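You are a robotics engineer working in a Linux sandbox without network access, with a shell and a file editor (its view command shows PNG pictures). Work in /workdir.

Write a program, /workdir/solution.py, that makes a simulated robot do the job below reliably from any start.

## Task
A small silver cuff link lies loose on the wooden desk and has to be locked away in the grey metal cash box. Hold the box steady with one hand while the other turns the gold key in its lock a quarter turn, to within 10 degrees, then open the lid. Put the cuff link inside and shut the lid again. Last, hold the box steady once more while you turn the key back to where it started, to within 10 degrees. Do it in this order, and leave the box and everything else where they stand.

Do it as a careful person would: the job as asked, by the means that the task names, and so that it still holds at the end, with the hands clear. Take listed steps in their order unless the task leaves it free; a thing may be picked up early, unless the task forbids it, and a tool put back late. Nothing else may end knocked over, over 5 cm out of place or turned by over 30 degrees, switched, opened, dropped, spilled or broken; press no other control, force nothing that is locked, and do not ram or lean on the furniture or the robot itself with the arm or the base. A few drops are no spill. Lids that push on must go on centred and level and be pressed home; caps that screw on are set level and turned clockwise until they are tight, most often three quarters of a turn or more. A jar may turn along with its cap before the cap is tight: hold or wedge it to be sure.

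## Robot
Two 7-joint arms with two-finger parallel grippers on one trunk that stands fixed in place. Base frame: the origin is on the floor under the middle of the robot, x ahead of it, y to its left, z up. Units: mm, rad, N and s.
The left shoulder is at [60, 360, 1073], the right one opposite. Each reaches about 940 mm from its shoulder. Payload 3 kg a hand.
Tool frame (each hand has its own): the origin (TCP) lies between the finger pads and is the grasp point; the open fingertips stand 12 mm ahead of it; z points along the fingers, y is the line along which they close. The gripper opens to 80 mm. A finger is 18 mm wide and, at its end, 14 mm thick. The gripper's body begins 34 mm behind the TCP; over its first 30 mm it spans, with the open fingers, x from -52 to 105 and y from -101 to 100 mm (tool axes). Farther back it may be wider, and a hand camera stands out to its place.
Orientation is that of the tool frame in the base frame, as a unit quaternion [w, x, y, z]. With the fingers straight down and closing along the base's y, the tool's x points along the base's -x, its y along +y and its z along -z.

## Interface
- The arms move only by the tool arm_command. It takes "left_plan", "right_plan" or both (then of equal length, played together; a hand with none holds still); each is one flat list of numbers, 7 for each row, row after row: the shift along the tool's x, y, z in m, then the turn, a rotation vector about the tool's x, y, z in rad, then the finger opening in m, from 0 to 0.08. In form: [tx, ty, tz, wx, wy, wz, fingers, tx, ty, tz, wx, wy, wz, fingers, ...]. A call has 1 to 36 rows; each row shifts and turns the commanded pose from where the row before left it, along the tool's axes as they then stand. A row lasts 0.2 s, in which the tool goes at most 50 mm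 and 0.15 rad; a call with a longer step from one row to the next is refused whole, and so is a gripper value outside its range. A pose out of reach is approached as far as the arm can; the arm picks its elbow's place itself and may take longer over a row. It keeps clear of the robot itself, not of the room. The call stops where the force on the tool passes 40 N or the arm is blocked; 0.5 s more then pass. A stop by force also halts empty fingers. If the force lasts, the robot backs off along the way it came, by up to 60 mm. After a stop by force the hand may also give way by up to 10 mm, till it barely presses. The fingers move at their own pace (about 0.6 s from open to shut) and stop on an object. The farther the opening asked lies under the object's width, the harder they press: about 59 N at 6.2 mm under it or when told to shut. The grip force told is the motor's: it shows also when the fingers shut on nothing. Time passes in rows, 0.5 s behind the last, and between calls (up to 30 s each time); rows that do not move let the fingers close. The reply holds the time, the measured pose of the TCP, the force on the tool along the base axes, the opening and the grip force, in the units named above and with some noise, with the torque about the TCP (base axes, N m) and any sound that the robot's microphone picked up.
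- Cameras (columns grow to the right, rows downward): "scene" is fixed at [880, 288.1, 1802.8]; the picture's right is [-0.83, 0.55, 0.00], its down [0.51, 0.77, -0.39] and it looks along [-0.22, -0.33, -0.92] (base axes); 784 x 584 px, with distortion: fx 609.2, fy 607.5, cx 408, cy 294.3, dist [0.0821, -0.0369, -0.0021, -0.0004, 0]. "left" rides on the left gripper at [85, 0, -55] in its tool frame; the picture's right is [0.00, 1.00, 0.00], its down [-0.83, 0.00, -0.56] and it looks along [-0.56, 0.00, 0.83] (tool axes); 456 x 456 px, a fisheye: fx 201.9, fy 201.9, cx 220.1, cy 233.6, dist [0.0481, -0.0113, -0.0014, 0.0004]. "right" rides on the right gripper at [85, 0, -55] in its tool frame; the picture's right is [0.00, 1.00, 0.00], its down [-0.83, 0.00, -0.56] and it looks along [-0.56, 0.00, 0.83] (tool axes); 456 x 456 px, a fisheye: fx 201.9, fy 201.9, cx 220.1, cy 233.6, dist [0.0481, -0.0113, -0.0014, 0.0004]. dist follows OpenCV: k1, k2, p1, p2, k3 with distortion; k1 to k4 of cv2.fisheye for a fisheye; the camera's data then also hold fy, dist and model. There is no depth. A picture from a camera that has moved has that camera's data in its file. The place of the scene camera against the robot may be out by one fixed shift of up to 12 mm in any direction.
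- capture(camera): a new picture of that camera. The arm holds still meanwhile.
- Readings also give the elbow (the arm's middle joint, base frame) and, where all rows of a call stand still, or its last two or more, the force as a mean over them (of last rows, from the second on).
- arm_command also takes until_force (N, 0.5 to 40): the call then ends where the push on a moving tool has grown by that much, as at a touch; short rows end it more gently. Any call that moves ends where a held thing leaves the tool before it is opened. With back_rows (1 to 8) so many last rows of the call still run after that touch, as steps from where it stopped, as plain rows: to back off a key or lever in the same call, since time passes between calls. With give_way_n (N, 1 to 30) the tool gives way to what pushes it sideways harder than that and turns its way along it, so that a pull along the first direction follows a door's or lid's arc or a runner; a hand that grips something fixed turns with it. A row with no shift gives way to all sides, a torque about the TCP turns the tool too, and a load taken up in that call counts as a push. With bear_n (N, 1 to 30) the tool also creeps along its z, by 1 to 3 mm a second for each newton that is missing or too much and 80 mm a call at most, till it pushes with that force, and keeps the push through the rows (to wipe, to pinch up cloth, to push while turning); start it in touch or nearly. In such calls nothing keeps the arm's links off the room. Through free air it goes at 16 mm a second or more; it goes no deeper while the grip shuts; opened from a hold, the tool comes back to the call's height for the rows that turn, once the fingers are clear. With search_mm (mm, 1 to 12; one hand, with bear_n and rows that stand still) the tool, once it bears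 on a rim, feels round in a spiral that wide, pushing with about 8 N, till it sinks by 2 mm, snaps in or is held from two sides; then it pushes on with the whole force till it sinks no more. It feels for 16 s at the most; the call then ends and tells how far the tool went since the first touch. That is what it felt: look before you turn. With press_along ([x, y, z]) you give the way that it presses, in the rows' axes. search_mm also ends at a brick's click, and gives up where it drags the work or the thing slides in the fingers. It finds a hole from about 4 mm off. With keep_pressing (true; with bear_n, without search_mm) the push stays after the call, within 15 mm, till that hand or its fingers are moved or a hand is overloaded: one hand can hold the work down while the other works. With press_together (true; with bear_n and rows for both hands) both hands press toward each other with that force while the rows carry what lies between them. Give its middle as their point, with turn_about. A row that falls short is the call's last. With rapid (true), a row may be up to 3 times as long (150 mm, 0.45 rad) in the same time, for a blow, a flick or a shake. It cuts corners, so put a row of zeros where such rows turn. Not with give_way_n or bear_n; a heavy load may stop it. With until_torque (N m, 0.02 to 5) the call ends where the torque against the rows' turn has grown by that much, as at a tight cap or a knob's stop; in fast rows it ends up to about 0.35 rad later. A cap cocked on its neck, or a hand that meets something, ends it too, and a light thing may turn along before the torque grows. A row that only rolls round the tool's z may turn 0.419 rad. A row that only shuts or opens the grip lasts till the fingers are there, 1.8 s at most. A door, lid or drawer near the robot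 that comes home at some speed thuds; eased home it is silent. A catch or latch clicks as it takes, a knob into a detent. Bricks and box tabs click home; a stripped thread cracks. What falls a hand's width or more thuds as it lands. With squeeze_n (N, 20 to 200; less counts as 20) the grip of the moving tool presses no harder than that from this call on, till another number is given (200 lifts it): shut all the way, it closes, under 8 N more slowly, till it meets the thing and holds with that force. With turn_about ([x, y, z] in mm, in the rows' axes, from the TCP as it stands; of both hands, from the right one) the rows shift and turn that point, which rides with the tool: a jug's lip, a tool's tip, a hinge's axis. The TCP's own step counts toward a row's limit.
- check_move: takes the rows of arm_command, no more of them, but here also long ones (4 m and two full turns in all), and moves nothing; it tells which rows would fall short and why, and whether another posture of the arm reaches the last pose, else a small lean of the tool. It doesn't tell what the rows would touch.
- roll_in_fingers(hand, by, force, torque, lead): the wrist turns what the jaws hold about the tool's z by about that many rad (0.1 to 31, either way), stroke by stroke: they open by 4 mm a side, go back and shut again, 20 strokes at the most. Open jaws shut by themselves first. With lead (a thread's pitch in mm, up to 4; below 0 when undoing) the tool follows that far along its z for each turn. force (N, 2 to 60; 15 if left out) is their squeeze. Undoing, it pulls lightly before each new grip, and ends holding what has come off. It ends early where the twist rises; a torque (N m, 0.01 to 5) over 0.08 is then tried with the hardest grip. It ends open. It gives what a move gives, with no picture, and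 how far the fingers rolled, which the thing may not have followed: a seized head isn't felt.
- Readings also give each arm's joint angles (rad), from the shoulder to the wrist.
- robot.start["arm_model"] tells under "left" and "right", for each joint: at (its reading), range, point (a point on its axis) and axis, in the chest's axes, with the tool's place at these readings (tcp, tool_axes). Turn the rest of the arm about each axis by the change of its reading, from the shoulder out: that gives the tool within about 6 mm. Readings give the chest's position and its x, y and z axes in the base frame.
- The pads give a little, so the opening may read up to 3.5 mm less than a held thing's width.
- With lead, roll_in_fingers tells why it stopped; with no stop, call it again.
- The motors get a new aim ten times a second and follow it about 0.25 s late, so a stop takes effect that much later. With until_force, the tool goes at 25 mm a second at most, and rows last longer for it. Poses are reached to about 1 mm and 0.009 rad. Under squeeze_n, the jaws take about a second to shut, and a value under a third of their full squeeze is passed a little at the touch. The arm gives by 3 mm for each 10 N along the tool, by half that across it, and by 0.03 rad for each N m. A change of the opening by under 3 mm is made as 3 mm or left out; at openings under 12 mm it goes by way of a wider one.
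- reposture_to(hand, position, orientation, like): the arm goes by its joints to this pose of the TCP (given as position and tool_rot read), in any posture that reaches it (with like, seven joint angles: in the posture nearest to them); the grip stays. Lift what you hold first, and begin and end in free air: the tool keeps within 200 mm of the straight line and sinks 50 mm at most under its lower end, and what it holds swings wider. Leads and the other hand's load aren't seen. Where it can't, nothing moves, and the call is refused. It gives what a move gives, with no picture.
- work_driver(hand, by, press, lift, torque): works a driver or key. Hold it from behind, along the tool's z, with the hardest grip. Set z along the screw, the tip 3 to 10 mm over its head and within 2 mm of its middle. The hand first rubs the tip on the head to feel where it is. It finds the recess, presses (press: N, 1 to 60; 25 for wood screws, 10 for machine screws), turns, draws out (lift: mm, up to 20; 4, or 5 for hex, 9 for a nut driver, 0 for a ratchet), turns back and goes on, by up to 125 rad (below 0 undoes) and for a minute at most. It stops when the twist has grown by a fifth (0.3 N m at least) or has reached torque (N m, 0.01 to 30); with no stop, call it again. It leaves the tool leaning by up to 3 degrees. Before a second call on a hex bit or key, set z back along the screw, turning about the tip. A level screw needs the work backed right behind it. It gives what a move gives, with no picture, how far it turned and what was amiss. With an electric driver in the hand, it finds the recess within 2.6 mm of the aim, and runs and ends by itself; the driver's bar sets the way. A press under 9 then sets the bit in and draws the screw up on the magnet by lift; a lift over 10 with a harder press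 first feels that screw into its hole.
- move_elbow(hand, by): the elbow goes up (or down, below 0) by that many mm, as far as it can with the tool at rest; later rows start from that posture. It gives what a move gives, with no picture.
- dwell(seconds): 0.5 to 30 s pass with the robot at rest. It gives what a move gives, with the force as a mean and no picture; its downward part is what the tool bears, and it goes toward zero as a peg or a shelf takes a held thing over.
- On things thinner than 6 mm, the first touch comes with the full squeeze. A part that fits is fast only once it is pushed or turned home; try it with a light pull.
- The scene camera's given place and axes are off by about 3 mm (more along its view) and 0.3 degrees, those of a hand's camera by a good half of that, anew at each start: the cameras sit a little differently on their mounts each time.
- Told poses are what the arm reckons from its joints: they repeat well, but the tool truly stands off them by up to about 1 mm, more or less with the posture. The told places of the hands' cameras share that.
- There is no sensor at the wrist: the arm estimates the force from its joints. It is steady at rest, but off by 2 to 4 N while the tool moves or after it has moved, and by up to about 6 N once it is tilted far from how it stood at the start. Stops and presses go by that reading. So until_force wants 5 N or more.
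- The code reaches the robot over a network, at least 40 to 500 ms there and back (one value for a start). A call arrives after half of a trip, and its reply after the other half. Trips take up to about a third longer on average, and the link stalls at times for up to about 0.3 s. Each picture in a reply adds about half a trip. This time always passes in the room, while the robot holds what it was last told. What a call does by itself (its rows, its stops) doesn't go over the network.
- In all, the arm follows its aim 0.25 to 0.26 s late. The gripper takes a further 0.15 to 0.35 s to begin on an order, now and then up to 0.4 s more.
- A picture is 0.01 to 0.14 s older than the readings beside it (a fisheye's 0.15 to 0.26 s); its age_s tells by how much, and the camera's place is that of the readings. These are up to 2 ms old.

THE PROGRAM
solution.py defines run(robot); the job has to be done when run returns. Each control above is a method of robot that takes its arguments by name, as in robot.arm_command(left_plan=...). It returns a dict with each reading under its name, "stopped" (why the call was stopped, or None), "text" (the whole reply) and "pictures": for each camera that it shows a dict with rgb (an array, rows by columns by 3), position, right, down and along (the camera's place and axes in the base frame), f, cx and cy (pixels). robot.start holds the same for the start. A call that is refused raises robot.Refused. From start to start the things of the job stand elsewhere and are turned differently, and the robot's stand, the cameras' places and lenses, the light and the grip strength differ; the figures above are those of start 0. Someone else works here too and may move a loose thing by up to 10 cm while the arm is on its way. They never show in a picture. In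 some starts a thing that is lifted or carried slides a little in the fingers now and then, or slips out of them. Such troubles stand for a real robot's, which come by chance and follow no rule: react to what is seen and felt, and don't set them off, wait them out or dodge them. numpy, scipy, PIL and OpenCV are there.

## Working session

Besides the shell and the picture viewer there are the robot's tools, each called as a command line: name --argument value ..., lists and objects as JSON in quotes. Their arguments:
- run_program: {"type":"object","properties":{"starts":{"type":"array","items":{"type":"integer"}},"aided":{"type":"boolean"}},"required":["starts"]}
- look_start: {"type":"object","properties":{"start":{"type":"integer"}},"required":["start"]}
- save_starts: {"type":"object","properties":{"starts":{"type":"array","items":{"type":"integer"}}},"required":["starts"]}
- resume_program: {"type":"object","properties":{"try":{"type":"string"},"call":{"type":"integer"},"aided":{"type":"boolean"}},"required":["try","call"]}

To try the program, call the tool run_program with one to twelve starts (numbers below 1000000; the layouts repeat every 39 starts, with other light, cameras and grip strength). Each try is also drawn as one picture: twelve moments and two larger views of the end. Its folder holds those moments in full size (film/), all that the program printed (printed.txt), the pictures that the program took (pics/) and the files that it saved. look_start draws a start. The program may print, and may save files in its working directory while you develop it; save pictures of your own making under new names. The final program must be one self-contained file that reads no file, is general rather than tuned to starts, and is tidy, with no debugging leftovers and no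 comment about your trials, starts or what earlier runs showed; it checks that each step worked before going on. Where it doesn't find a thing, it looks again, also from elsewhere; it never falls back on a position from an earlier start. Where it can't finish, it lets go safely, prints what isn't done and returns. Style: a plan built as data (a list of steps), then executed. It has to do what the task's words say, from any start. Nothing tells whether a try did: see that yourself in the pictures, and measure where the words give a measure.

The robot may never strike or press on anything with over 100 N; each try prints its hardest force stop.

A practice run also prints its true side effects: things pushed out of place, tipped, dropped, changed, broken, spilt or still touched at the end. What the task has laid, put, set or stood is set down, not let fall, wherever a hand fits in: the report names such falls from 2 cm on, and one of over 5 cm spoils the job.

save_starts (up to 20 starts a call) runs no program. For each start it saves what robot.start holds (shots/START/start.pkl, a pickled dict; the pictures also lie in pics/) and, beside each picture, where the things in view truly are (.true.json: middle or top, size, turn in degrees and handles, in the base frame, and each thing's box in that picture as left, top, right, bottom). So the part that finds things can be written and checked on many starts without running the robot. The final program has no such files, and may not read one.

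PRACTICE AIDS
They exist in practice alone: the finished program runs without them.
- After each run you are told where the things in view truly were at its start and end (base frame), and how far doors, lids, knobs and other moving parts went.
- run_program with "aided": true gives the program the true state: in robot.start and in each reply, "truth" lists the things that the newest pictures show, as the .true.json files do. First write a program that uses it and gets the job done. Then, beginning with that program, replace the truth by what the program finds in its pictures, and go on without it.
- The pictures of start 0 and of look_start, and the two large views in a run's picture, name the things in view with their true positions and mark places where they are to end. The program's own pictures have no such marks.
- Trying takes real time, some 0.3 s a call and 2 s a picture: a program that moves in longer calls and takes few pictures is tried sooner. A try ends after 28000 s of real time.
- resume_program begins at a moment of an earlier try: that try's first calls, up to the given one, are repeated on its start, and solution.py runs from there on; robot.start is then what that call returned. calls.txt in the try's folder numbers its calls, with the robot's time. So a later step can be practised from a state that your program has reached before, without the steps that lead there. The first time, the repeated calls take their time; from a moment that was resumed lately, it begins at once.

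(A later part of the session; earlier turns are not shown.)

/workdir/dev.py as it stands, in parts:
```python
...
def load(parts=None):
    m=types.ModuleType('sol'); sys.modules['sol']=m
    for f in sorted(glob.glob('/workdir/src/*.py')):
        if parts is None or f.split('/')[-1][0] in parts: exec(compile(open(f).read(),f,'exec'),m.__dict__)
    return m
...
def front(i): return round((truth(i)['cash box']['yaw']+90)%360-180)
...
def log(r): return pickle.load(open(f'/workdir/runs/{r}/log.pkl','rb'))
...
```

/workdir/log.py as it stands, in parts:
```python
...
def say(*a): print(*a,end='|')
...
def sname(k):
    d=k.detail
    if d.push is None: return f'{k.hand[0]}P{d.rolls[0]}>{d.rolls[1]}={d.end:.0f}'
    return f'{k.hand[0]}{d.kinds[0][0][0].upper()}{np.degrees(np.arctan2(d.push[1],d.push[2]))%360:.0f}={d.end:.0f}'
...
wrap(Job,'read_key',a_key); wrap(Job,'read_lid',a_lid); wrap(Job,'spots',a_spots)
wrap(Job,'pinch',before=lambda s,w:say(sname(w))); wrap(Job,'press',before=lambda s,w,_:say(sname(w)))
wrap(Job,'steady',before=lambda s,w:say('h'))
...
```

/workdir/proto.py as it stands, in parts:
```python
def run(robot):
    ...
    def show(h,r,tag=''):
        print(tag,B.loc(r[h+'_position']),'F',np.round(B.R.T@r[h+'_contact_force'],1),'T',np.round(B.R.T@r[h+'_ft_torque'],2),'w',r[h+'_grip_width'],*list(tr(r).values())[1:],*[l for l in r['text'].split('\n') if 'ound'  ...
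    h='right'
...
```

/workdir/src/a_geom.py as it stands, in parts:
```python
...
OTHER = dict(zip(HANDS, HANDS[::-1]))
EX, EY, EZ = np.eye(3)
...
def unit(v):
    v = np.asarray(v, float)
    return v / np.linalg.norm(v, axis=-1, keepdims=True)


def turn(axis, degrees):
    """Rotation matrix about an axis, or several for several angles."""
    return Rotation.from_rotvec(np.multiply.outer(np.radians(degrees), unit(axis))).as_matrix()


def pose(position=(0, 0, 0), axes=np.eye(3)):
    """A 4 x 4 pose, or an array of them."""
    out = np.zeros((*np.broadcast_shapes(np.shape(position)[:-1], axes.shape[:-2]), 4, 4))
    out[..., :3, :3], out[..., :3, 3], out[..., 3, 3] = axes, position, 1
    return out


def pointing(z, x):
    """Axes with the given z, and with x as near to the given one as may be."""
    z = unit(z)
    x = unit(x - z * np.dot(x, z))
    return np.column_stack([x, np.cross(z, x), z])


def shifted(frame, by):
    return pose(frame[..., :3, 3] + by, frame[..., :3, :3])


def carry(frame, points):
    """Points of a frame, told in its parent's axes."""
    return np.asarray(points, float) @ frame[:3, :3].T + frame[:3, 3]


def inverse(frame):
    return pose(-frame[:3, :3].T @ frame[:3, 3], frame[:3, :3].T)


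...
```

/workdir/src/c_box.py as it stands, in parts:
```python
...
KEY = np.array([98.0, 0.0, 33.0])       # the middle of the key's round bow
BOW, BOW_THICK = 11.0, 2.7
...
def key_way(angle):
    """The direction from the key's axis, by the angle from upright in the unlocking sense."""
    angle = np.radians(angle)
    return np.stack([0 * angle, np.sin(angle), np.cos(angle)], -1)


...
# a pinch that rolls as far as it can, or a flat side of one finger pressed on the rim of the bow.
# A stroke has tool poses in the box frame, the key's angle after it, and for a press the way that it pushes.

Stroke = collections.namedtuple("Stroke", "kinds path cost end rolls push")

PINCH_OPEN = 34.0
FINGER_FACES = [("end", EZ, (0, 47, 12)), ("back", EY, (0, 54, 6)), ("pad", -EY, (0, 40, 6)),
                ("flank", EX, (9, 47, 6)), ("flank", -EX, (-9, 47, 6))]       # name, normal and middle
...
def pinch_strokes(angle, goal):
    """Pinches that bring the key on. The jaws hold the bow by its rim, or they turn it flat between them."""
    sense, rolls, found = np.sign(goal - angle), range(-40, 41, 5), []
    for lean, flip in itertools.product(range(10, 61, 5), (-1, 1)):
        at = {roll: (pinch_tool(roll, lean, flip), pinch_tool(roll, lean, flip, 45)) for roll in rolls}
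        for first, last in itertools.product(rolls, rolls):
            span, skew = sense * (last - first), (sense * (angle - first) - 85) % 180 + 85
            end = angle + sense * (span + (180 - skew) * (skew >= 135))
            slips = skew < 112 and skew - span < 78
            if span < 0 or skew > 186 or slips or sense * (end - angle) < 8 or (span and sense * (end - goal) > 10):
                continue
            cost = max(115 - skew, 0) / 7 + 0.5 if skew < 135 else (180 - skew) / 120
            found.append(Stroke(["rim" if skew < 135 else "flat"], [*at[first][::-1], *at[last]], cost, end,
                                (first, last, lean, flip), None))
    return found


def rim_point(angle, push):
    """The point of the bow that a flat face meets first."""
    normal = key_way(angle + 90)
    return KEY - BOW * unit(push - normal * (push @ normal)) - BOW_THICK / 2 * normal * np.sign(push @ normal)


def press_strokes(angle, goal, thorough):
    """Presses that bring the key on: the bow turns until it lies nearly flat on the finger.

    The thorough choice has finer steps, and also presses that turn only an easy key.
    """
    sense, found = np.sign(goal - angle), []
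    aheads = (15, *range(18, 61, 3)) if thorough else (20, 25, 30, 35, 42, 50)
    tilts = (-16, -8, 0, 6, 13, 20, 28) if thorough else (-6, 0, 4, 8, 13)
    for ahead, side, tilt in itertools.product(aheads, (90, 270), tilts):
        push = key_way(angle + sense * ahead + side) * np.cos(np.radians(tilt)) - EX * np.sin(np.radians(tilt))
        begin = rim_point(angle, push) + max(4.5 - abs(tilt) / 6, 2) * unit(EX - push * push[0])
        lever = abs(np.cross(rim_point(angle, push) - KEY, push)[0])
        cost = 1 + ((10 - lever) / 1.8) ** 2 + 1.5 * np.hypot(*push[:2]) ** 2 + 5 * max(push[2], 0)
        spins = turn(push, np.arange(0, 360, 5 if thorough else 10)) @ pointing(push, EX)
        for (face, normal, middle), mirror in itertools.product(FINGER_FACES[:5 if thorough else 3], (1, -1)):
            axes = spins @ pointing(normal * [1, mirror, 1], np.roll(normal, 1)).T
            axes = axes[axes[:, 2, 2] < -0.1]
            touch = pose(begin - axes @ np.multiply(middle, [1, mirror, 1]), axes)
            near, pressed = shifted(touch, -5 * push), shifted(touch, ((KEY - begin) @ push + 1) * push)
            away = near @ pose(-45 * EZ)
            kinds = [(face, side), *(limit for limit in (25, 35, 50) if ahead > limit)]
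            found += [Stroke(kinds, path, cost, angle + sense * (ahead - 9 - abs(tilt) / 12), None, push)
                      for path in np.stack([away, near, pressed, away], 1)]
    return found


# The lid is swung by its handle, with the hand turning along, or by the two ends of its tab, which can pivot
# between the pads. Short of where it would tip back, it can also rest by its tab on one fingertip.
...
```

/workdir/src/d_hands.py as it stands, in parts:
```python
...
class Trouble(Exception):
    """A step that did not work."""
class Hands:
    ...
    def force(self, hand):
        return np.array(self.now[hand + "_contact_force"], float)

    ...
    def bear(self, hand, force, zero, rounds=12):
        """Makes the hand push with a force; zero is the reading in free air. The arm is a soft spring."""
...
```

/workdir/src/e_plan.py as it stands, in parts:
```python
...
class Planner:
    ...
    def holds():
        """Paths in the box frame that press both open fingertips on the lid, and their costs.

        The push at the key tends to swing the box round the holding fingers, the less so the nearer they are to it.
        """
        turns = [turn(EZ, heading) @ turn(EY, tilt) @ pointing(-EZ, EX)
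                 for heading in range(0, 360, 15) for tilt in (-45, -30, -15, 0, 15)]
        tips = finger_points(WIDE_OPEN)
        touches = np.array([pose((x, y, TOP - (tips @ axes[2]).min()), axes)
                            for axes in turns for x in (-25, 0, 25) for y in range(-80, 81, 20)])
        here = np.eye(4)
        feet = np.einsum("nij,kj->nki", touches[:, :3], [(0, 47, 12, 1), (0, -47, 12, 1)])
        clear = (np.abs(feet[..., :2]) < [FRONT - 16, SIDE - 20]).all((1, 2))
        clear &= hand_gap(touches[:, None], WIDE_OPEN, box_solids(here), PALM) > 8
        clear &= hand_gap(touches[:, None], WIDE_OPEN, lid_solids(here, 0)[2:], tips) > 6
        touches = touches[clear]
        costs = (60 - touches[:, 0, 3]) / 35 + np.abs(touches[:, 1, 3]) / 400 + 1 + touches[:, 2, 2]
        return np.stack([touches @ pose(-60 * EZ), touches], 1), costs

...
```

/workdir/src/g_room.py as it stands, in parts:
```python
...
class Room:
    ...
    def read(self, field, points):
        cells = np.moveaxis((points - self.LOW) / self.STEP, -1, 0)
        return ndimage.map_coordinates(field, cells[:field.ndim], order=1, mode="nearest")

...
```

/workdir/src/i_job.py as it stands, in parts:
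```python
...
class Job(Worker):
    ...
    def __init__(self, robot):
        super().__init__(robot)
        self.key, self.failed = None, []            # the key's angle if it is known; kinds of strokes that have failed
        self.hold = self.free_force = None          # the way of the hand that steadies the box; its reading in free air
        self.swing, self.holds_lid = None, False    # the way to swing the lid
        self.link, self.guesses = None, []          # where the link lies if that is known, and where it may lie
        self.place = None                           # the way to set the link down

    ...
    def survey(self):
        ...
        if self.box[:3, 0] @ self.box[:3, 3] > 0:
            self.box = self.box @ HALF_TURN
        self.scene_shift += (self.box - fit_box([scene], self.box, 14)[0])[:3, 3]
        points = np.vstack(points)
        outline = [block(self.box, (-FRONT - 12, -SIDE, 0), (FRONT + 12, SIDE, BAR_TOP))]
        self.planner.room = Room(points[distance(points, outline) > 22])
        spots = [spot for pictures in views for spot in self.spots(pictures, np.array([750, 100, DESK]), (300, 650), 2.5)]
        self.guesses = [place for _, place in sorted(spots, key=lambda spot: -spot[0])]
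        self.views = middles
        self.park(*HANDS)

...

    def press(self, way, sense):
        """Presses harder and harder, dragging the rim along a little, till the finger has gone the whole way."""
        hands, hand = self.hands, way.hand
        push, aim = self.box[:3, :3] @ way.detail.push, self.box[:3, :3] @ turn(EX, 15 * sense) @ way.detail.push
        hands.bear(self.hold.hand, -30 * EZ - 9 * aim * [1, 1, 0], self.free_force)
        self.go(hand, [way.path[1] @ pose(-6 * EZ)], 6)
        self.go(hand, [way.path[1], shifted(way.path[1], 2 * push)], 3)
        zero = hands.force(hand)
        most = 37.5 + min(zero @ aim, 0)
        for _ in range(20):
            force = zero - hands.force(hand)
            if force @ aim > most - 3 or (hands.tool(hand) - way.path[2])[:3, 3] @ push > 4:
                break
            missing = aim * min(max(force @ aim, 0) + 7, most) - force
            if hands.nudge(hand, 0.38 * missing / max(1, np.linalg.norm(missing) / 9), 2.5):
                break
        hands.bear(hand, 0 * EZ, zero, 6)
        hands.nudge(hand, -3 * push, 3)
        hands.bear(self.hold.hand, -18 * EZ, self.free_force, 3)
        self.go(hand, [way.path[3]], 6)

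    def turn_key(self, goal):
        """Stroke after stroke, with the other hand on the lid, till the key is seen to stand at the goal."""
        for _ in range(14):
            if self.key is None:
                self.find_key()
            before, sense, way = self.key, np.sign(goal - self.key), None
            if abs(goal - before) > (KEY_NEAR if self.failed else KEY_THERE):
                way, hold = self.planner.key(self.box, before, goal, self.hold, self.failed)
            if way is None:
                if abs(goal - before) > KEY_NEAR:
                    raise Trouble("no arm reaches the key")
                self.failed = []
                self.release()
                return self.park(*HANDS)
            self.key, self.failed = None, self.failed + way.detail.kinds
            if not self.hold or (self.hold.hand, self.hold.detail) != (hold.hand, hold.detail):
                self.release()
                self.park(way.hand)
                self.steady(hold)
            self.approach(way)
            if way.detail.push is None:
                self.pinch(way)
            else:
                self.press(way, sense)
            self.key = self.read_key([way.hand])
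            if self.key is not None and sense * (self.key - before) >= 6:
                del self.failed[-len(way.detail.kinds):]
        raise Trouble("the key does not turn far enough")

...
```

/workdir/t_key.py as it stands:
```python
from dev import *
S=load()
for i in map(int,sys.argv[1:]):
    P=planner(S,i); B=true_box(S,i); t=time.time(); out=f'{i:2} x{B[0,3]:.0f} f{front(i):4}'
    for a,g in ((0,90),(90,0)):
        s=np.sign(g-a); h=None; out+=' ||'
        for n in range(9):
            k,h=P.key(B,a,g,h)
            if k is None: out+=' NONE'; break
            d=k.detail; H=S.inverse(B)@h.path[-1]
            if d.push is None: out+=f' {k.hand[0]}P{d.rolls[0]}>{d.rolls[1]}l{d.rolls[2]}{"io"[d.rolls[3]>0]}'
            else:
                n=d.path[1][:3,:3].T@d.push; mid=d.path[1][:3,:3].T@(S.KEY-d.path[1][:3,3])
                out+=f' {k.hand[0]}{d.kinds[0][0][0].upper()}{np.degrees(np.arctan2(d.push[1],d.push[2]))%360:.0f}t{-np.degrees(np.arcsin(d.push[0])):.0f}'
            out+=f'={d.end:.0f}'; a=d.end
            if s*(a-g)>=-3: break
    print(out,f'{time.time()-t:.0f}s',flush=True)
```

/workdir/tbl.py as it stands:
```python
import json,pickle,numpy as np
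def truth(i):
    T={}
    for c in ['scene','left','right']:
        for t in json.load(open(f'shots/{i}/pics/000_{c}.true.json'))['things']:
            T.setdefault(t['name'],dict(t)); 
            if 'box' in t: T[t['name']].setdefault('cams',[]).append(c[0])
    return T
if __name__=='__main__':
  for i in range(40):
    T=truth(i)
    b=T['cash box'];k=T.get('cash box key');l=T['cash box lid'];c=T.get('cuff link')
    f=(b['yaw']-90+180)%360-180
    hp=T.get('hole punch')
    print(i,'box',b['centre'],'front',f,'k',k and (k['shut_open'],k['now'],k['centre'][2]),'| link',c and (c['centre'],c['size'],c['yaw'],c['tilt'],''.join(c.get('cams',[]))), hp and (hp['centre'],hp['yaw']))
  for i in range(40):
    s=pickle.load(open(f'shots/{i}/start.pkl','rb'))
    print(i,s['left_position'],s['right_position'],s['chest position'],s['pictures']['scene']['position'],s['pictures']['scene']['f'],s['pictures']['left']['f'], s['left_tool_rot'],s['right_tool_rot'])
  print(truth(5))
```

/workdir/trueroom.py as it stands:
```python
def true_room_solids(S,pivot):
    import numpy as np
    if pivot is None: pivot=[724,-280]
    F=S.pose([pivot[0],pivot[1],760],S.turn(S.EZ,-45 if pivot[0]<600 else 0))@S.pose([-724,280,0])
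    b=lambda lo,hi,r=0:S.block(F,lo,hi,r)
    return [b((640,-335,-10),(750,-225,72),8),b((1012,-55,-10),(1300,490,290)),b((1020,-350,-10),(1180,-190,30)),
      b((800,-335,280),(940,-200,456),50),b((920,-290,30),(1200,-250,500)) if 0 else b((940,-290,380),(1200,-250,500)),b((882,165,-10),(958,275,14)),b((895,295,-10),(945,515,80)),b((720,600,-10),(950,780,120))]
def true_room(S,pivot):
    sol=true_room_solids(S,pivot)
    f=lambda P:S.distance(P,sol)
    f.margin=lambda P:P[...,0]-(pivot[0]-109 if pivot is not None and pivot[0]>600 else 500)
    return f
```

```bash
cd /workdir; cat >> dev.py <<'EOF'
def holder(S,r,which):
    "per call of a press: key force, holder's shift and twist, true slip"
    from scipy.spatial.transform import Rotation as Ro
    T=[e for e in log(r)['trace'] if 'left_position' in e]; groups=[]; box=None; key=None
    tool=lambda e,h:S.pose(e[h+'_position'],Ro.from_quat(np.roll(e[h+'_tool_rot'],-1)).as_matrix())
    for n,e in enumerate(T):
        tt={t['name']:t for t in e.get('truth',[])}
        if 'cash box' in tt: b=tt['cash box']; box=S.pose([*b['centre'][:2],760],S.turn(S.EZ,b['yaw']-90))
        key=tt.get('cash box key',{}).get('now',key); e['B']=box; e['key']=key
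        if 'press' in e['who'] or 'pinch' in e['who']:
            if not groups or groups[-1][-1]!=n-1: groups.append([])
            groups[-1].append(n)
    for k in which:
        g=groups[k]; E=[T[n] for n in g]; kh=E[-1]['hand']; hh=S.OTHER[kh]; B0=T[g[0]-1]['B']; R=B0[:3,:3]
        E=E[[e['hand'] for e in E].index(kh)+1:]; z=np.array(E[0][kh+'_contact_force']); H0=tool(E[0],hh); print(r,k)
        for e in E:
            m=S.inverse(B0)@e['B']; H=tool(e,hh)
            print('  ',((z-e[kh+'_contact_force'])@R).round().astype(int).tolist(),((H-H0)[:3,3]@R).round(1).tolist(),np.degrees(Ro.from_matrix(H[:3,:3]@H0[:3,:3].T).as_rotvec()@R).round(1).tolist(),'%.0f,%.0f,%.1f'%(m[0,3],m[1,3],np.degrees(m[1,0])),e['key'])
            if e['hand']==hh: break
EOF
python3 -c "
from dev import *
S=load()
holder(S,'032_start3',[0,3]); holder(S,'032_start16',[0,6]); holder(S,'032_start33',[1])
"
```

```text
032_start3 0
   [0, 0, 0] [0.0, 0.0, 0.0] [0.0, 0.0, 0.0] 0,0,0.0 0.0
   [-2, 0, -1] [0.0, 0.0, 0.0] [0.0, 0.0, 0.0] 0,0,0.0 0.0
   [-3, 6, -1] [0.0, 0.0, 0.0] [0.0, 0.0, 0.0] 0,0,0.0 0.0
   [-1, 10, -4] [0.0, 0.0, 0.0] [0.0, 0.0, 0.0] 0,0,0.0 0.0
   [-3, 15, -4] [0.0, 0.0, 0.0] [0.0, 0.0, 0.0] 0,0,0.0 0.1
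   [-5, 17, -5] [0.0, 0.0, 0.0] [0.0, 0.0, 0.0] 0,0,0.0 0.1
   [-4, 20, -7] [-0.2, 0.2, 0.0] [0.1, 0.1, 0.1] -1,0,0.0 0.2
   [-3, 21, -6] [-0.4, 0.6, 0.0] [0.0, 0.1, 0.3] -2,2,1.0 0.7
   [-3, 22, -8] [-0.8, 0.8, -0.2] [0.1, 0.1, 0.1] -3,2,2.0 1.2
   [-5, 23, -8] [-1.1, 0.9, -0.2] [0.1, 0.1, 0.1] -3,2,2.0 1.8
   [-2, 20, -8] [-1.5, 1.6, -0.1] [0.1, 0.1, 0.1] -6,4,4.0 2.2
   [-4, 11, -5] [-1.4, 1.5, -0.1] [0.1, 0.1, 0.1] -6,4,4.0 2.2
   [-4, 6, 0] [-1.4, 1.5, -0.1] [0.1, 0.1, 0.1] -6,4,4.0 2.2
   [-1, 4, 0] [-1.4, 1.5, -0.1] [0.1, 0.1, 0.1] -6,4,4.0 2.2
   [1, 1, 0] [-1.4, 1.5, -0.1] [0.1, 0.1, 0.1] -6,4,4.0 2.2
   [-2, 0, 2] [-1.4, 1.5, -0.1] [0.1, 0.1, 0.1] -6,4,4.0 2.2
   [-2, 0, 2] [-1.2, 1.6, -0.1] [0.1, 0.1, 0.1] -6,4,4.0 2.2
032_start3 3
   [0, 0, 0] [0.0, 0.0, 0.0] [0.0, 0.0, 0.0] 0,0,0.0 7.5
   [1, 0, 0] [0.0, 0.0, 0.0] [0.0, 0.0, 0.0] 0,0,0.0 7.5
   [0, 4, -1] [0.0, 0.0, 0.0] [0.0, 0.0, 0.0] 0,0,0.0 7.5
   [2, 8, -3] [0.0, 0.0, 0.0] [0.0, 0.0, 0.0] 0,0,0.0 7.6
   [-3, 12, -4] [0.0, 0.0, 0.0] [0.0, 0.0, 0.0] 0,0,0.0 7.6
   [-2, 17, -7] [0.0, 0.0, 0.0] [0.0, 0.0, 0.0] 0,0,0.0 7.6
   [-2, 18, -6] [-0.5, 0.4, 0.1] [0.1, 0.1, 0.2] -2,1,1.0 7.7
   [-2, 17, -7] [-0.8, 1.2, 0.1] [0.0, 0.1, 0.3] -3,2,2.0 7.7
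   [-2, 18, -6] [-1.1, 1.5, 0.0] [0.1, 0.1, 0.2] -4,3,3.0 7.8
   [-1, 18, -8] [-1.5, 2.2, -0.2] [0.1, 0.2, 0.1] -6,4,3.0 7.9
   [-4, 10, -4] [-1.5, 2.2, -0.2] [0.1, 0.2, 0.1] -6,4,3.0 7.9
   [-3, 2, -1] [-1.5, 2.2, -0.2] [0.1, 0.2, 0.1] -6,4,3.0 7.9
   [-3, 1, -2] [-1.5, 2.2, -0.2] [0.1, 0.2, 0.1] -6,4,3.0 7.9
   [1, 2, -1] [-1.5, 2.2, -0.2] [0.1, 0.2, 0.1] -6,4,3.0 7.9
   [0, 0, 0] [-1.5, 2.2, -0.2] [0.1, 0.2, 0.1] -6,4,3.0 7.9
   [0, -2, 1] [-1.5, 2.2, -0.2] [0.1, 0.2, 0.1] -6,4,3.0 7.9
   [0, -2, 1] [-1.4, 2.3, -0.2] [0.0, 0.0, 0.0] -6,4,3.0 7.9
032_start16 0
   [0, 0, 0] [0.0, 0.0, 0.0] [0.0, 0.0, 0.0] 0,0,-0.0 0.0
   [0, 1, -1] [0.0, 0.0, 0.0] [0.0, 0.0, 0.0] 0,0,-0.0 0.0
   [0, 4, -3] [0.0, 0.0, 0.0] [0.0, 0.0, 0.0] 0,0,-0.0 0.0
   [-4, 8, -3] [0.0, 0.0, 0.0] [0.0, 0.0, 0.0] 0,0,-0.0 0.0
   [0, 10, -6] [0.0, 0.0, 0.0] [0.1, -0.1, 0.0] 0,0,-0.0 0.0
   [-1, 12, -7] [-0.1, 0.0, 0.0] [0.1, -0.1, 0.2] 0,0,-0.0 0.1
   [1, 15, -8] [-0.2, 0.2, 0.0] [0.1, -0.1, 0.2] 0,0,-0.0 0.1
   [-1, 16, -8] [-0.4, 0.4, 0.0] [-0.0, -0.1, 0.2] -1,0,-0.0 0.2
   [-1, 18, -12] [-0.5, 0.4, 0.0] [-0.0, -0.0, 0.3] -1,0,-0.0 0.2
   [1, 21, -11] [-0.6, 0.6, 0.0] [-0.1, -0.1, 0.3] -2,1,-0.0 0.3
   [1, 22, -13] [-0.9, 0.8, 0.0] [0.1, -0.0, 0.4] -2,2,1.0 0.3
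   [1, 23, -14] [-1.3, 1.2, -0.1] [0.1, -0.0, 0.4] -2,2,1.0 0.4
   [1, 27, -18] [-1.3, 1.3, -0.1] [0.1, -0.0, 0.6] -3,2,1.0 0.4
   [2, 26, -19] [-1.5, 1.5, -0.1] [0.1, -0.0, 0.6] -3,3,2.0 5.9
   [1, 22, -16] [-1.4, 1.6, -0.1] [0.1, -0.0, 0.6] -3,3,2.0 42.4
   [4, 15, -15] [-1.4, 1.6, -0.1] [0.1, -0.0, 0.6] -4,4,2.0 42.5
   [0, 12, -10] [-1.4, 1.6, -0.1] [0.1, -0.0, 0.6] -4,4,2.0 42.5
   [2, 6, -6] [-1.4, 1.6, -0.1] [-0.1, 0.1, 0.5] -4,4,2.0 42.6
   [2, 1, -4] [-1.4, 1.6, -0.2] [-0.1, 0.1, 0.5] -4,4,2.0 42.6
   [-2, 3, -2] [-1.4, 1.6, -0.2] [-0.1, 0.1, 0.5] -4,4,2.0 42.6
   [0, 1, -1] [-1.4, 1.6, -0.2] [-0.1, 0.1, 0.5] -4,4,2.0 42.6
   [-1, -2, -1] [-1.4, 1.6, -0.2] [-0.1, 0.1, 0.5] -4,4,2.0 42.6
   [-1, -2, -1] [-1.5, 1.5, -0.1] [-0.1, 0.1, 0.4] -4,4,2.0 42.6
032_start16 6
   [0, 0, 0] [0.0, 0.0, 0.0] [0.0, 0.0, 0.0] 0,0,0.0 84.6
   [1, 0, 0] [0.0, 0.0, 0.0] [0.0, 0.0, 0.0] 0,0,0.0 84.6
   [0, -3, 5] [-0.1, 0.2, 0.1] [-0.1, -0.0, 0.1] 0,0,0.0 84.6
   [0, -5, 9] [-0.4, 0.4, 0.1] [-0.3, -0.1, -0.0] 0,0,0.0 84.6
   [-2, -4, 13] [-0.4, 0.4, 0.1] [-0.3, -0.1, -0.0] 0,0,0.0 84.6
   [-2, -5, 18] [-0.3, 0.2, 0.1] [-0.3, -0.1, -0.0] 0,0,0.0 84.5
   [-1, -6, 20] [0.3, -0.4, 0.1] [-0.4, -0.2, -0.5] 2,-1,-1.0 84.5
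   [-2, -7, 20] [0.4, -1.5, 0.8] [-0.6, -0.4, -0.9] 2,-2,-1.0 84.4
   [-1, -7, 22] [0.5, -2.1, 1.3] [-0.7, -0.5, -1.1] 3,-2,-2.0 84.3
   [-3, -8, 23] [0.5, -2.3, 1.7] [-0.9, -0.7, -1.1] 3,-2,-2.0 84.2
   [0, -9, 24] [0.7, -3.1, 2.1] [-1.2, -1.0, -1.3] 5,-4,-3.0 82.7
   [-3, -10, 25] [0.8, -3.4, 2.3] [-1.2, -1.0, -1.3] 5,-4,-3.0 73.2
   [-3, -8, 21] [1.4, -3.5, 2.0] [-1.0, -0.9, -1.3] 5,-4,-3.0 73.1
   [-1, -6, 16] [2.6, -3.6, 1.2] [-0.6, -0.6, -1.2] 5,-4,-3.0 73.1
   [0, -4, 12] [3.5, -3.5, 0.4] [-0.1, -0.5, -1.0] 6,-4,-3.0 73.0
   [2, -3, 7] [3.8, -3.4, 0.1] [-0.2, -0.4, -0.8] 6,-4,-3.0 73.0
   [0, -1, 0] [3.8, -3.4, 0.1] [-0.0, -0.5, -0.8] 6,-4,-3.0 73.0
   [0, -1, 0] [3.7, -3.4, 0.1] [-0.0, -0.5, -0.8] 6,-4,-3.0 73.0
   [0, -1, 0] [4.1, -3.6, 0.1] [-0.0, -0.1, -0.7] 6,-4,-3.0 73.0
032_start33 1
   [0, 0, 0] [0.0, 0.0, 0.0] [0.0, 0.0, 0.0] 0,0,-0.0 30.4
   [0, 1, 0] [0.0, 0.0, 0.0] [0.0, 0.0, 0.0] 0,0,-0.0 30.4
   [1, 3, -2] [0.0, 0.0, 0.0] [0.0, 0.0, 0.0] 0,0,-0.0 30.5
   [0, 7, -5] [0.0, 0.0, 0.0] [0.0, 0.0, 0.0] 0,0,-0.0 30.5
   [0, 10, -5] [0.0, 0.0, 0.0] [0.0, 0.0, 0.0] 0,0,-0.0 30.5
   [-2, 11, -8] [0.0, 0.0, 0.0] [0.0, 0.0, 0.0] 0,0,-0.0 33.3
   [-1, 15, -9] [0.0, 0.0, 0.0] [0.0, 0.0, 0.0] 0,0,-0.0 39.5
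   [-2, 15, -12] [0.0, 0.0, 0.0] [0.0, 0.0, 0.0] 0,0,-0.0 41.0
   [-3, 20, -13] [0.0, 0.0, 0.0] [0.0, 0.0, 0.0] 0,0,-0.0 47.5
   [-3, 19, -13] [0.0, 0.0, 0.0] [0.0, 0.0, 0.0] 0,0,-0.0 51.9
   [-3, 21, -14] [0.0, 0.0, 0.0] [0.0, 0.0, 0.0] 0,0,-0.0 52.0
   [-3, 24, -15] [0.0, 0.0, 0.0] [0.0, 0.0, 0.0] 0,0,-0.0 53.2
   [-4, 27, -20] [0.0, 0.0, 0.0] [0.0, 0.0, 0.0] 0,0,-0.0 56.5
   [-5, 27, -22] [0.0, 0.0, 0.0] [0.0, 0.0, 0.0] 0,0,-0.0 56.7
   [-4, 21, -20] [0.0, 0.0, 0.0] [0.0, 0.0, 0.0] 0,0,-0.0 56.7
   [-3, 13, -19] [-0.0, 0.1, 0.0] [0.0, 0.0, 0.0] 0,0,-0.0 56.8
   [-4, 11, -14] [-0.0, 0.1, 0.0] [0.0, 0.0, 0.0] 0,0,-0.0 56.8
   [-4, 4, -11] [-0.0, 0.1, 0.0] [0.0, 0.0, 0.0] 0,0,-0.0 56.8
   [-2, 4, -5] [-0.0, 0.1, 0.0] [0.0, 0.0, 0.0] 0,0,-0.0 56.8
   [-1, 1, -3] [0.0, 0.0, 0.0] [0.0, 0.0, 0.0] 0,0,-0.0 56.9
   [-1, 0, 0] [0.0, 0.0, 0.0] [0.0, 0.0, 0.0] 0,0,-0.0 56.9
   [0, 0, 0] [-0.0, 0.1, 0.1] [-0.1, -0.1, 0.1] 0,0,-0.0 56.9
```

```bash
cd /workdir; cat > t_tmp2.py <<'EOF'
from dev import *
from scipy.spatial.transform import Rotation as Ro
S=load()
tool=lambda e,h:S.pose(e[h+'_position'],Ro.from_quat(np.roll(e[h+'_tool_rot'],-1)).as_matrix())
for r in sys.argv[1:]:
    T=[e for e in log(r)['trace'] if 'left_position' in e]; groups=[]; box=None; key=None; print(r)
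    for n,e in enumerate(T):
        tt={t['name']:t for t in e.get('truth',[])}
        if 'cash box' in tt: b=tt['cash box']; box=S.pose([*b['centre'][:2],760],S.turn(S.EZ,b['yaw']-90))
        e['B']=box
        if e['who'][:3]==['move','go','steady']: Z=e
        if 'press' in e['who']:
            e['Z']=Z
            if not groups or groups[-1][-1]!=n-1: groups.append([])
            groups[-1].append(n)
    for g in groups[:4]+groups[4:][-2:]:
        E=[T[n] for n in g]; kh=E[-1]['hand']; hh=S.OTHER[kh]; B0=T[g[0]-1]['B']; R=B0[:3,:3]
        E=E[[e['hand'] for e in E].index(kh)+1:]; z=np.array(E[0][kh+'_contact_force'])
        e=max(E,key=lambda e:np.linalg.norm(z-np.array(e[kh+'_contact_force']))); H=S.inverse(B0)@tool(E[0],hh)
        tq=lambda e:((np.array(e['Z'][hh+'_ft_torque'])-e[hh+'_ft_torque'])@R).round(1).tolist()
        m=S.inverse(B0)@E[-1]['B']
        print('  tips',S.carry(H,[(0,47,12),(0,-47,12)]).round().astype(int).tolist(),'tq',tq(E[0]),tq(e),'F',((z-e[kh+'_contact_force'])@R).round().astype(int).tolist(),'%.0f,%.0f,%.1f'%(m[0,3],m[1,3],np.degrees(m[1,0])))
EOF
python3 t_tmp2.py 032_start3 032_start16 032_start33 032_start37 032_start2 032_start19 031_start4 031_start8
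```

```text
032_start3
  tips [[-17, -84, 89], [30, -2, 89]] tq [0.4, -0.1, -0.0] [0.5, -0.2, 0.1] F [-5, 23, -8] -6,4,4.0
  tips [[-18, -86, 88], [34, -8, 89]] tq [0.4, -0.2, 0.1] [0.4, -0.1, 0.1] F [-1, 18, -6] -3,6,3.0
  tips [[-22, -91, 88], [34, -15, 88]] tq [0.4, -0.2, 0.2] [0.4, -0.2, 0.1] F [-2, 19, -4] -5,4,3.0
  tips [[-24, -91, 88], [36, -19, 88]] tq [0.4, -0.1, 0.1] [0.3, -0.1, 0.1] F [-1, 18, -8] -6,4,3.0
  tips [[-30, -40, 88], [40, 23, 89]] tq [0.4, -0.2, 0.1] [0.4, -0.2, 0.1] F [0, 18, -6] -2,2,1.0
  tips [[-29, -40, 88], [41, 22, 89]] tq [0.5, -0.3, 0.2] [0.5, -0.3, 0.2] F [3, 20, -5] -2,2,2.0
032_start16
  tips [[-32, -26, 86], [34, -92, 85]] tq [-0.5, -0.5, 0.2] [-0.4, -0.4, -0.2] F [1, 27, -18] -3,3,2.0
  tips [[-32, -27, 86], [33, -95, 85]] tq [-0.5, -0.5, -0.0] [-0.5, -0.5, -0.1] F [1, 18, -27] -1,0,0.0
  tips [[-31, -27, 86], [33, -96, 85]] tq [-0.6, -0.6, 0.0] [-0.6, -0.6, 0.0] F [0, 2, -35] 0,0,0.0
  tips [[28, 7, 86], [29, -87, 85]] tq [0.0, -0.2, 0.0] [0.0, -0.2, -0.0] F [-3, 10, -31] -0,-1,0.0
  tips [[-33, 12, 85], [36, -51, 85]] tq [-0.0, -0.8, 0.1] [0.5, -0.2, 0.7] F [-2, -9, 25] 5,-4,-3.0
  tips [[-31, -27, 85], [36, -93, 85]] tq [-0.3, -0.5, 0.0] [0.4, -0.0, 0.7] F [-9, -11, 21] 6,-5,-3.0
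032_start33
  tips [[29, -8, 87], [29, 86, 87]] tq [-0.7, -0.1, 0.1] [-0.7, -0.1, 0.1] F [-5, 27, -22] 0,0,-0.0
  tips [[-26, 66, 85], [-26, -28, 85]] tq [-0.7, -0.3, -0.0] [-0.8, -0.3, -0.0] F [-6, 1, -34] 0,0,-0.0
  tips [[26, 85, 85], [26, -9, 85]] tq [-0.3, -0.3, 0.1] [-0.3, -0.2, 0.1] F [2, 16, -30] 0,0,-0.0
  tips [[26, 85, 85], [27, -9, 85]] tq [-0.8, 0.0, -0.1] [-1.1, 0.0, -0.2] F [0, -20, 4] -2,-1,-2.0
032_start37
  tips [[25, 8, 85], [26, -86, 85]] tq [0.9, -0.1, -0.1] [0.7, -0.2, -0.0] F [1, 26, -6] -2,2,1.0
  tips [[-26, 28, 85], [-24, -66, 85]] tq [0.7, -0.2, -0.1] [0.7, -0.2, -0.1] F [-2, 27, -21] -1,1,1.0
  tips [[-24, 29, 85], [-25, -65, 85]] tq [0.5, -0.2, -0.0] [0.6, -0.1, -0.0] F [-6, 13, -32] 0,0,0.0
032_start2
  tips [[30, 23, 85], [-37, 89, 85]] tq [0.3, 0.7, -0.1] [0.4, 0.7, -0.1] F [-5, 28, -22] 0,0,-0.0
  tips [[42, -62, 89], [-49, -85, 89]] tq [-0.1, 0.3, 0.0] [-0.1, 0.3, 0.1] F [-6, 12, -31] 0,0,-0.0
032_start19
  tips [[42, 65, 85], [-49, 90, 85]] tq [0.2, 0.4, 0.1] [0.2, 0.4, 0.1] F [-8, 27, -22] 0,0,0.0
  tips [[42, 65, 85], [-49, 90, 85]] tq [0.1, 0.4, 0.1] [0.2, 0.4, 0.1] F [-4, 24, -25] 0,0,0.0
  tips [[-47, 68, 89], [44, 43, 89]] tq [0.2, 0.6, 0.1] [0.2, 0.6, 0.1] F [-5, 15, -31] 0,0,0.0
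  tips [[-45, 58, 89], [46, 34, 89]] tq [0.4, 0.7, -0.5] [-0.0, 0.6, -0.3] F [-5, 12, -30] 0,0,0.0
  tips [[67, -51, 89], [-14, -98, 89]] tq [-0.4, 0.0, -0.2] [-0.4, 0.0, -0.2] F [-10, 1, -35] 0,0,0.0
031_start4
  tips [[12, 85, 83], [37, -6, 83]] tq [-0.1, 0.1, -0.1] [-0.1, 0.0, -0.2] F [-7, 25, -24] 0,0,-0.0
  tips [[36, -90, 87], [-31, -25, 88]] tq [0.2, 0.3, -0.1] [0.2, 0.3, -0.3] F [-4, 13, -28] -1,-1,1.0
  tips [[34, -90, 87], [-32, -23, 88]] tq [0.2, 0.2, -0.1] [0.2, 0.2, -0.1] F [-7, -1, -30] -1,0,-1.0
031_start8
  tips [[34, 91, 85], [-32, 24, 85]] tq [-0.6, -0.2, -0.0] [-0.7, -0.2, -0.0] F [-6, 27, -23] 0,0,0.0
  tips [[-19, 15, 89], [28, 97, 89]] tq [-0.2, 0.3, 0.0] [-0.2, 0.4, 0.0] F [-4, 15, -29] 0,0,0.0
  tips [[-19, 15, 89], [28, 97, 89]] tq [-0.2, 0.3, -0.1] [-0.2, 0.4, -0.1] F [-7, -3, -34] 0,0,0.0
```

```bash
cd /workdir; cat > t_torque.py <<'EOF'
from dev import *
S=load()
for r in sorted(sum((glob.glob(f'runs/{a}_*') for a in sys.argv[1:]),[])):
    r=r[5:]; T=[e for e in log(r)['trace'] if 'left_position' in e]; groups=[]; box=None; key=None; out=[]
    for n,e in enumerate(T):
        tt={t['name']:t for t in e.get('truth',[])}
        if 'cash box' in tt: b=tt['cash box']; box=S.pose([*b['centre'][:2],760],S.turn(S.EZ,b['yaw']-90))
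        key=tt.get('cash box key',{}).get('now',key); e['B']=box; e['key']=key
        if 'press' in e['who']:
            if not groups or groups[-1][-1]!=n-1: groups.append([])
            groups[-1].append(n)
    for g in groups:
        E=[T[n] for n in g]; kh=E[-1]['hand']; R=E[0]['B'][:3,:3]
        E=E[[e['hand'] for e in E].index(kh)+1:]; z=np.array(E[0][kh+'_contact_force'])
        tq=[abs(np.cross((z-e[kh+'_contact_force'])@R,11*S.key_way(a['key']))[0]) for a,e in zip(E,E[1:]) if abs(e['key']-a['key'])>2]
        if tq: out.append(round(tq[0]))
    print(r,out)
EOF
python3 t_torque.py 029 030 031 032
```

```text
029_start4 [223, 219, 273]
029_start6 [211, 231, 268, 298, 171]Traceback (most recent call last):
  File "/workdir/t_torque.py", line 4, in <module>
    r=r[5:]; T=[e for e in log(r)['trace'] if 'left_position' in e]; groups=[]; box=None; key=None; out=[]
                           ~~~^^^
  File "/workdir/dev.py", line 23, in log
    def log(r): return pickle.load(open(f'/workdir/runs/{r}/log.pkl','rb'))
                                   ~~~~^^^^^^^^^^^^^^^^^^^^^^^^^^^^^^^^^^^
FileNotFoundError: [Errno 2] No such file or directory: '/workdir/runs/030_start4/log.pkl'
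```

```bash
cd /workdir; python3 t_torque.py 031 032
```

```text
031_start13 [240, 252]
031_start25 [311, 309, 347, 313]
031_start32 [307, 282, 277, 330]
031_start4 [245, 204, 237]
031_start8 [140, 134, 159]
032_start16 [282, 295, 353, 317, 286, 293, 259]
032_start19 [310, 304, 372]
032_start2 [187, 198]
032_start3 []
032_start33 [150, 131, 124, 108]
032_start37 [198, 226, 294]
```

```bash
cd /workdir; cp -r src src_bak3; python3 - <<'EOF'
import re
p='src/c_box.py'; s=open(p).read()
s=s.replace('''# A stroke has tool poses in the box frame, the key's angle after it, and for a press the way that it pushes.

Stroke = collections.namedtuple("Stroke", "kinds path cost end rolls push")

PINCH_OPEN = 34.0
''','''# A stroke has tool poses in the box frame and the key's angle after it. A pinch also has its rolls; a press has
# the normal of the pressing face and the direction of its force.

Stroke = collections.namedtuple("Stroke", "kinds path cost end rolls push aim", defaults=[None] * 3)

PINCH_OPEN = 34.0
HARDEST_PRESS, BOX_SLIDES = 35.0, 17.0      # the held box slides from this level push at the key on
''')
s=s.replace('''                                (first, last, lean, flip), None))''','''                                (first, last, lean, flip)))''')
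old=s[s.index('def press_strokes'):s.index('# The lid is swung by its handle')]
new='''def press_aim(angle, sense, push):
    """The direction within a finger's friction that turns the key hardest before the box slides; and that torque."""
    aims = turn(EX, np.arange(-15, 16, 3)) @ push
    sliding = np.hypot(*aims.T[:2]) + np.where(aims[:, 2] > 0, 0.8, 0.48) * aims[:, 2]
    forces = BOX_SLIDES / np.maximum(sliding, BOX_SLIDES / HARDEST_PRESS)
    torques = sense * forces * np.cross(aims, rim_point(angle, push) - KEY)[:, 0] / 1000
    return aims[torques.argmax()], torques.max()


def press_strokes(angle, goal, thorough):
    """Presses that bring the key on: the bow turns until it lies nearly flat on the finger, or meets its flare.

    The thorough choice has finer steps, and also presses that turn only an easy key.
    """
    sense, found = np.sign(goal - angle), []
    aheads = (15, *range(18, 61, 3)) if thorough else (20, 25, 30, 35, 42, 50)
    tilts = (-16, -8, 0, 6, 13, 20, 28) if thorough else (-6, 0, 4, 8, 13)
    for ahead, side, tilt in itertools.product(aheads, (90, 270), tilts):
        push = key_way(angle + sense * ahead + side) * np.cos(np.radians(tilt)) - EX * np.sin(np.radians(tilt))
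        rim, (aim, torque) = rim_point(angle, push), press_aim(angle, sense, push)
        begin = rim + max(4.5 - abs(tilt) / 6, 2) * unit(EX - push * push[0])
        cost = 1 + (max(0.36 - torque, 0) / 0.06) ** 2 + (max(ahead - 30, 0) / 16) ** 2 + (tilt / 16) ** 2
        spins = turn(push, np.arange(0, 360, 5 if thorough else 10)) @ pointing(push, EX)
        for (face, normal, middle), mirror in itertools.product(FINGER_FACES[:5 if thorough else 3], (1, -1)):
            axes = spins @ pointing(normal * [1, mirror, 1], np.roll(normal, 1)).T
            axes = axes[axes[:, 2, 2] < -0.1]
            gains = ahead - 9 - abs(tilt) / 12 - 22 * (face == "back") * (axes[..., 2] @ (rim - KEY) / BOW).clip(0)
            touch = pose(begin - axes @ np.multiply(middle, [1, mirror, 1]), axes)
            near, pressed = shifted(touch, -5 * push), shifted(touch, ((KEY - begin) @ push + 1) * push)
            away = near @ pose(-45 * EZ)
            kinds = [(face, side), *(limit for limit in (25, 35, 50) if ahead > limit), *["tilted"] * (tilt > 10)]
            found += [Stroke(kinds, path, cost, angle + sense * gain, push=push, aim=aim)
                      for path, gain in zip(np.stack([away, near, pressed, away], 1), gains) if gain > 4]
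    return found


'''
s=s.replace(old,new); open(p,'w').write(s)
p='t_key.py'; s=open(p).read()
s=s.replace("""t{-np.degrees(np.arcsin(d.push[0])):.0f}'""","""t{-np.degrees(np.arcsin(d.push[0])):.0f}T{100*S.press_aim(a,s,d.push)[1]:.0f}'""")
open(p,'w').write(s)
EOF
(python3 t_key.py 3 16 37 0 1 2 4 6 7 8 9 11 12 13 15 17 18 > /tmp/k1.txt 2>&1 &) ; timeout 560 python3 t_key.py 19 20 21 22 23 24 25 26 28 29 30 31 32 33 34 35 36 38 > /tmp/k2.txt 2>&1; cat /tmp/k1.txt /tmp/k2.txt
```

```text
 3 x809 f -71 || rE144t6T27=44 rE170t8T33=70 rE180t4T37=80 rB213t-0T32=101 || rE145t13T31=65 rE130t13T32=50 rP-15>-25l35o=40 rP-20>-30l35o=30 rP-10>-10l30o=-10 24s
16 x750 f  20 || lB141t-0T27=42 lB157t4T36=58 lE183t4T34=83 lE215t6T32=116 || lP324t-0T15=63 lP318t-0T16=57 lP312t-0T15=51 lB276t-0T12=15 lE250t8T18=-10 65s
37 x831 f -87 || rB115t-0T27=16 rE141t8T32=41 rE151t8T35=52 rE172t4T36=72 rP-30>-20l35o=82 rP-30>-15l35o=97 || rE145t13T31=65 rB113t-0T32=37 rP-5>-5l55i=-5 22s
 0 x793 f 119 || lP-5>25l35o=25 lB150t8T33=50 lE182t8T31=83 lP-30>-15l35o=98 || lP30>-30l35o=30 lP25>-10l35o=-10 65s
 1 x775 f -83 || rP-5>10l35o=10 rB130t-0T31=31 rE156t8T33=56 rE181t8T33=82 rE192t4T37=92 || rE160t8T35=80 rP10>-15l35o=55 rP10>-5l35o=-5 33s
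 2 x848 f-178 || rP30>30l35o=30 lB145t4T36=46 rE171t8T33=71 rE186t8T35=86 rP-25>-15l40o=96 || rP30>-30l35o=30 rP-15>-15l35o=-15 26s
 4 x707 f-171 || lP-5>30l35o=30 lB145t8T35=45 rE170t8T33=71 rE196t8T33=96 || rP30>-30l35o=30 rP-5>-10l25o=-10 68s
 6 x723 f -87 || rP15>25l40i=25 rE157t8T31=57 rE182t8T33=83 rE198t8T35=98 || rP25>-20l35o=45 rP0>-5l20o=-5 75s
 7 x742 f  77 || lP-5>30l35o=30 lB145t8T35=45 lE170t13T31=70 lE195t8T33=96 || lP30>-10l35o=50 lP20>-10l30o=-10 30s
 8 x823 f 104 || lP25>25l45i=25 lB145t8T34=45 lE170t8T33=71 lE196t8T33=96 || lP25>-25l45i=40 lP10>-10l30o=-10 31s
 9 x831 f-131 || rP25>25l35o=25 rB145t8T34=45 rE170t8T33=71 rE196t8T33=96 || rP30>-30l35o=30 rP5>-5l20o=-5 37s
11 x764 f  92 || lP-5>25l45i=25 lB145t8T34=45 lE177t8T31=78 lE198t13T32=98 || lP25>-25l40o=40 lP15>-10l35o=-10 39s
12 x841 f -94 || rB125t-0T27=26 rE151t13T31=51 rE183t13T30=83 rP-25>-10l40o=98 || rE150t13T32=70 rB118t-0T32=44 rP0>-5l45i=-5 21s
19 x848 f 162 || rP30>30l35o=30 lB145t8T35=45 lE170t13T31=70 rE190t13T32=90 || lP25>-25l40o=40 lP0>-5l45i=-5 23s
20 x761 f  80 || lP-5>25l35o=25 lB145t8T34=45 lE170t8T33=71 lE196t8T33=96 || lP25>-5l35o=60 lP25>-5l35o=-5 43s
21 x755 f-106 || rP25>25l30i=25 rE157t8T31=57 rE177t4T36=78 rE193t4T36=94 || rP30>-30l20i=30 rP5>-5l15i=-5 53s
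22 x756 f -92 || rP-5>25l35o=25 rE157t8T31=57 rE182t8T33=83 rE198t8T35=98 || rP25>-30l30i=35 rP15>-5l25o=-5 75s
23 x792 f -98 || rP25>25l35i=25 rE157t8T31=57 rE189t13T30=89 || rE160t8T35=80 rP20>-15l25i=45 rP0>-5l15i=-5 23s
24 x809 f 130 || lP25>25l35o=25 lB145t8T34=45 lE170t8T33=71 lE196t8T33=96 || lP30>-30l35o=30 lP-10>-10l55i=-10 52s
25 x657 f 149 || lP25>30l35o=30 lB155t8T33=55 lE180t8T33=81 lE196t8T35=96 || lP30>-30l35o=30 lP0>-5l40o=-5 74s
26 x840 f 135 || lP25>25l35o=25 lB145t8T34=45 lE177t8T31=78 lP-30>-10l35o=98 || lP30>-30l35o=30 lP-5>-10l25o=-10 22s
28 x705 f 127 || rP30>30l25i=30 lB155t8T33=55 lE180t8T33=81 lE196t8T35=96 || lP25>-25l30o=40 lP10>-5l55i=-5 82s
29 x751 f 111 || lP25>25l35o=25 lB150t8T33=50 lE182t8T31=83 lP-30>-15l35o=98 || lP30>-30l35o=30 lP25>-10l35o=-10 84s
```

```bash
cd /workdir; cat /tmp/k1.txt | tail -4; cat t_tmp.py; python3 - <<'EOF'
p='/workdir/src/i_job.py'; s=open(p).read()
s=s.replace('''    def press(self, way, sense):
        """Presses harder and harder, dragging the rim along a little, till the finger has gone the whole way."""
        hands, hand = self.hands, way.hand
        push, aim = self.box[:3, :3] @ way.detail.push, self.box[:3, :3] @ turn(EX, 15 * sense) @ way.detail.push
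        hands.bear(self.hold.hand, -30 * EZ - 9 * aim * [1, 1, 0], self.free_force)
''','''    def press(self, way):
        """Presses harder and harder till the finger has gone the whole way. The other hand leans against it."""
        hands, hand = self.hands, way.hand
        push, aim = self.box[:3, :3] @ way.detail.push, self.box[:3, :3] @ way.detail.aim
        hands.bear(self.hold.hand, -31 * EZ - 12 * aim * [1, 1, 0], self.free_force)
''')
s=s.replace("self.press(way, sense)","self.press(way)")
s=s.replace('''            self.key, self.failed = None, self.failed + way.detail.kinds
''','''            drift = inverse(self.stand) @ self.box
            if np.linalg.norm(drift[:3, 3]) > 35 or abs(drift[1, 0]) > np.sin(np.radians(20)):
                raise Trouble("the box slides before the key turns")
            self.key, self.failed = None, self.failed + way.detail.kinds
''')
s=s.replace('''        self.views = middles
''','''        self.views, self.stand = middles, self.box
''')
s=s.replace('''        self.key, self.failed = None, []            # the key's angle if it is known; kinds of strokes that have failed
''','''        self.stand = None                           # where the box was found
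        self.key, self.failed = None, []            # the key's angle if it is known; kinds of strokes that have failed
''')
open(p,'w').write(s)
p='/workdir/src/e_plan.py'; s=open(p).read()
s=s.replace('''        The push at the key tends to swing the box round the holding fingers, the less so the nearer they are to it.
        """
        turns = [turn(EZ, heading) @ turn(EY, tilt) @ pointing(-EZ, EX)
''','''        The push at the key tends to swing the box round the holding fingers, the less so the nearer they are to it.
        So the hand leans a little, to bear more on the finger that is in front.
        """
        turns = [turn(EY, 2.5) @ turn(EZ, heading) @ turn(EY, tilt) @ pointing(-EZ, EX)
''')
open(p,'w').write(s)
p='/workdir/log.py'; s=open(p).read()
s=s.replace("before=lambda s,w,_:say(sname(w))","before=lambda s,w:say(sname(w))")
open(p,'w').write(s)
EOF
python3 t_tmp.py 032 031
```

```text
13 x738 f-117 || rP15>30l25i=30 rE162t8T31=62 rE194t8T31=95 || rP30>-30l25i=30 rP20>-5l25i=-5 39s
15 x806 f-115 || rP5>25l35o=25 rE157t8T31=57 rE182t8T33=83 rB215t4T32=102 || rP25>-25l35o=40 rP-5>-5l25o=-5 17s
17 x820 f  96 || lP-5>25l40o=25 lB145t4T36=46 lE171t8T33=71 lE196t8T33=96 || lP25>-15l40o=50 lP15>-5l25o=-5 10s
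18 x895 f 108 || lP5>20l55i=20 lB145t8T33=45 lE177t13T30=77 lE209t13T30=109 || lP25>0l45i=65 lP20>-5l55i=-5 7s
from dev import *
import cv2,os
S=load()
ims=[];n=0
for r in sorted(os.listdir('runs')):
    if not r.startswith(tuple(sys.argv[1:])): continue
    L=log(r)
    for e in L.get('inside',[]):
        P=unpk(S,e['pic']); im=np.uint8(P.rgb).copy(); t=e['true']
        if t:
            u,v=P.pixels(np.array(t['centre'],float)); cv2.circle(im,(int(u),int(v)),22,(255,0,0),1)
            print(r,S.carry(S.inverse(e['box']),t['centre']).round(),S.carry(S.inverse(e['box']),P.position).round())
        cv2.putText(im,r,(5,20),0,.6,(255,255,0),2); ims.append(im)
while len(ims)%3: ims.append(0*ims[0])
cv2.imwrite('v/inside.png',np.vstack([np.hstack(ims[i:i+3]) for i in range(0,len(ims),3)])[...,::-1])
032_start16 [23. -2. 13.] [-49.   9. 158.]
032_start19 [ 41. -65.  12.] [145. -69. 131.]
032_start2 [51. 65. 13.] [142.  64. 129.]
032_start33 [22. 61. 12.] [104. 113. 131.]
032_start37 [ -3. -63.  12.] [  72. -108.  148.]
```

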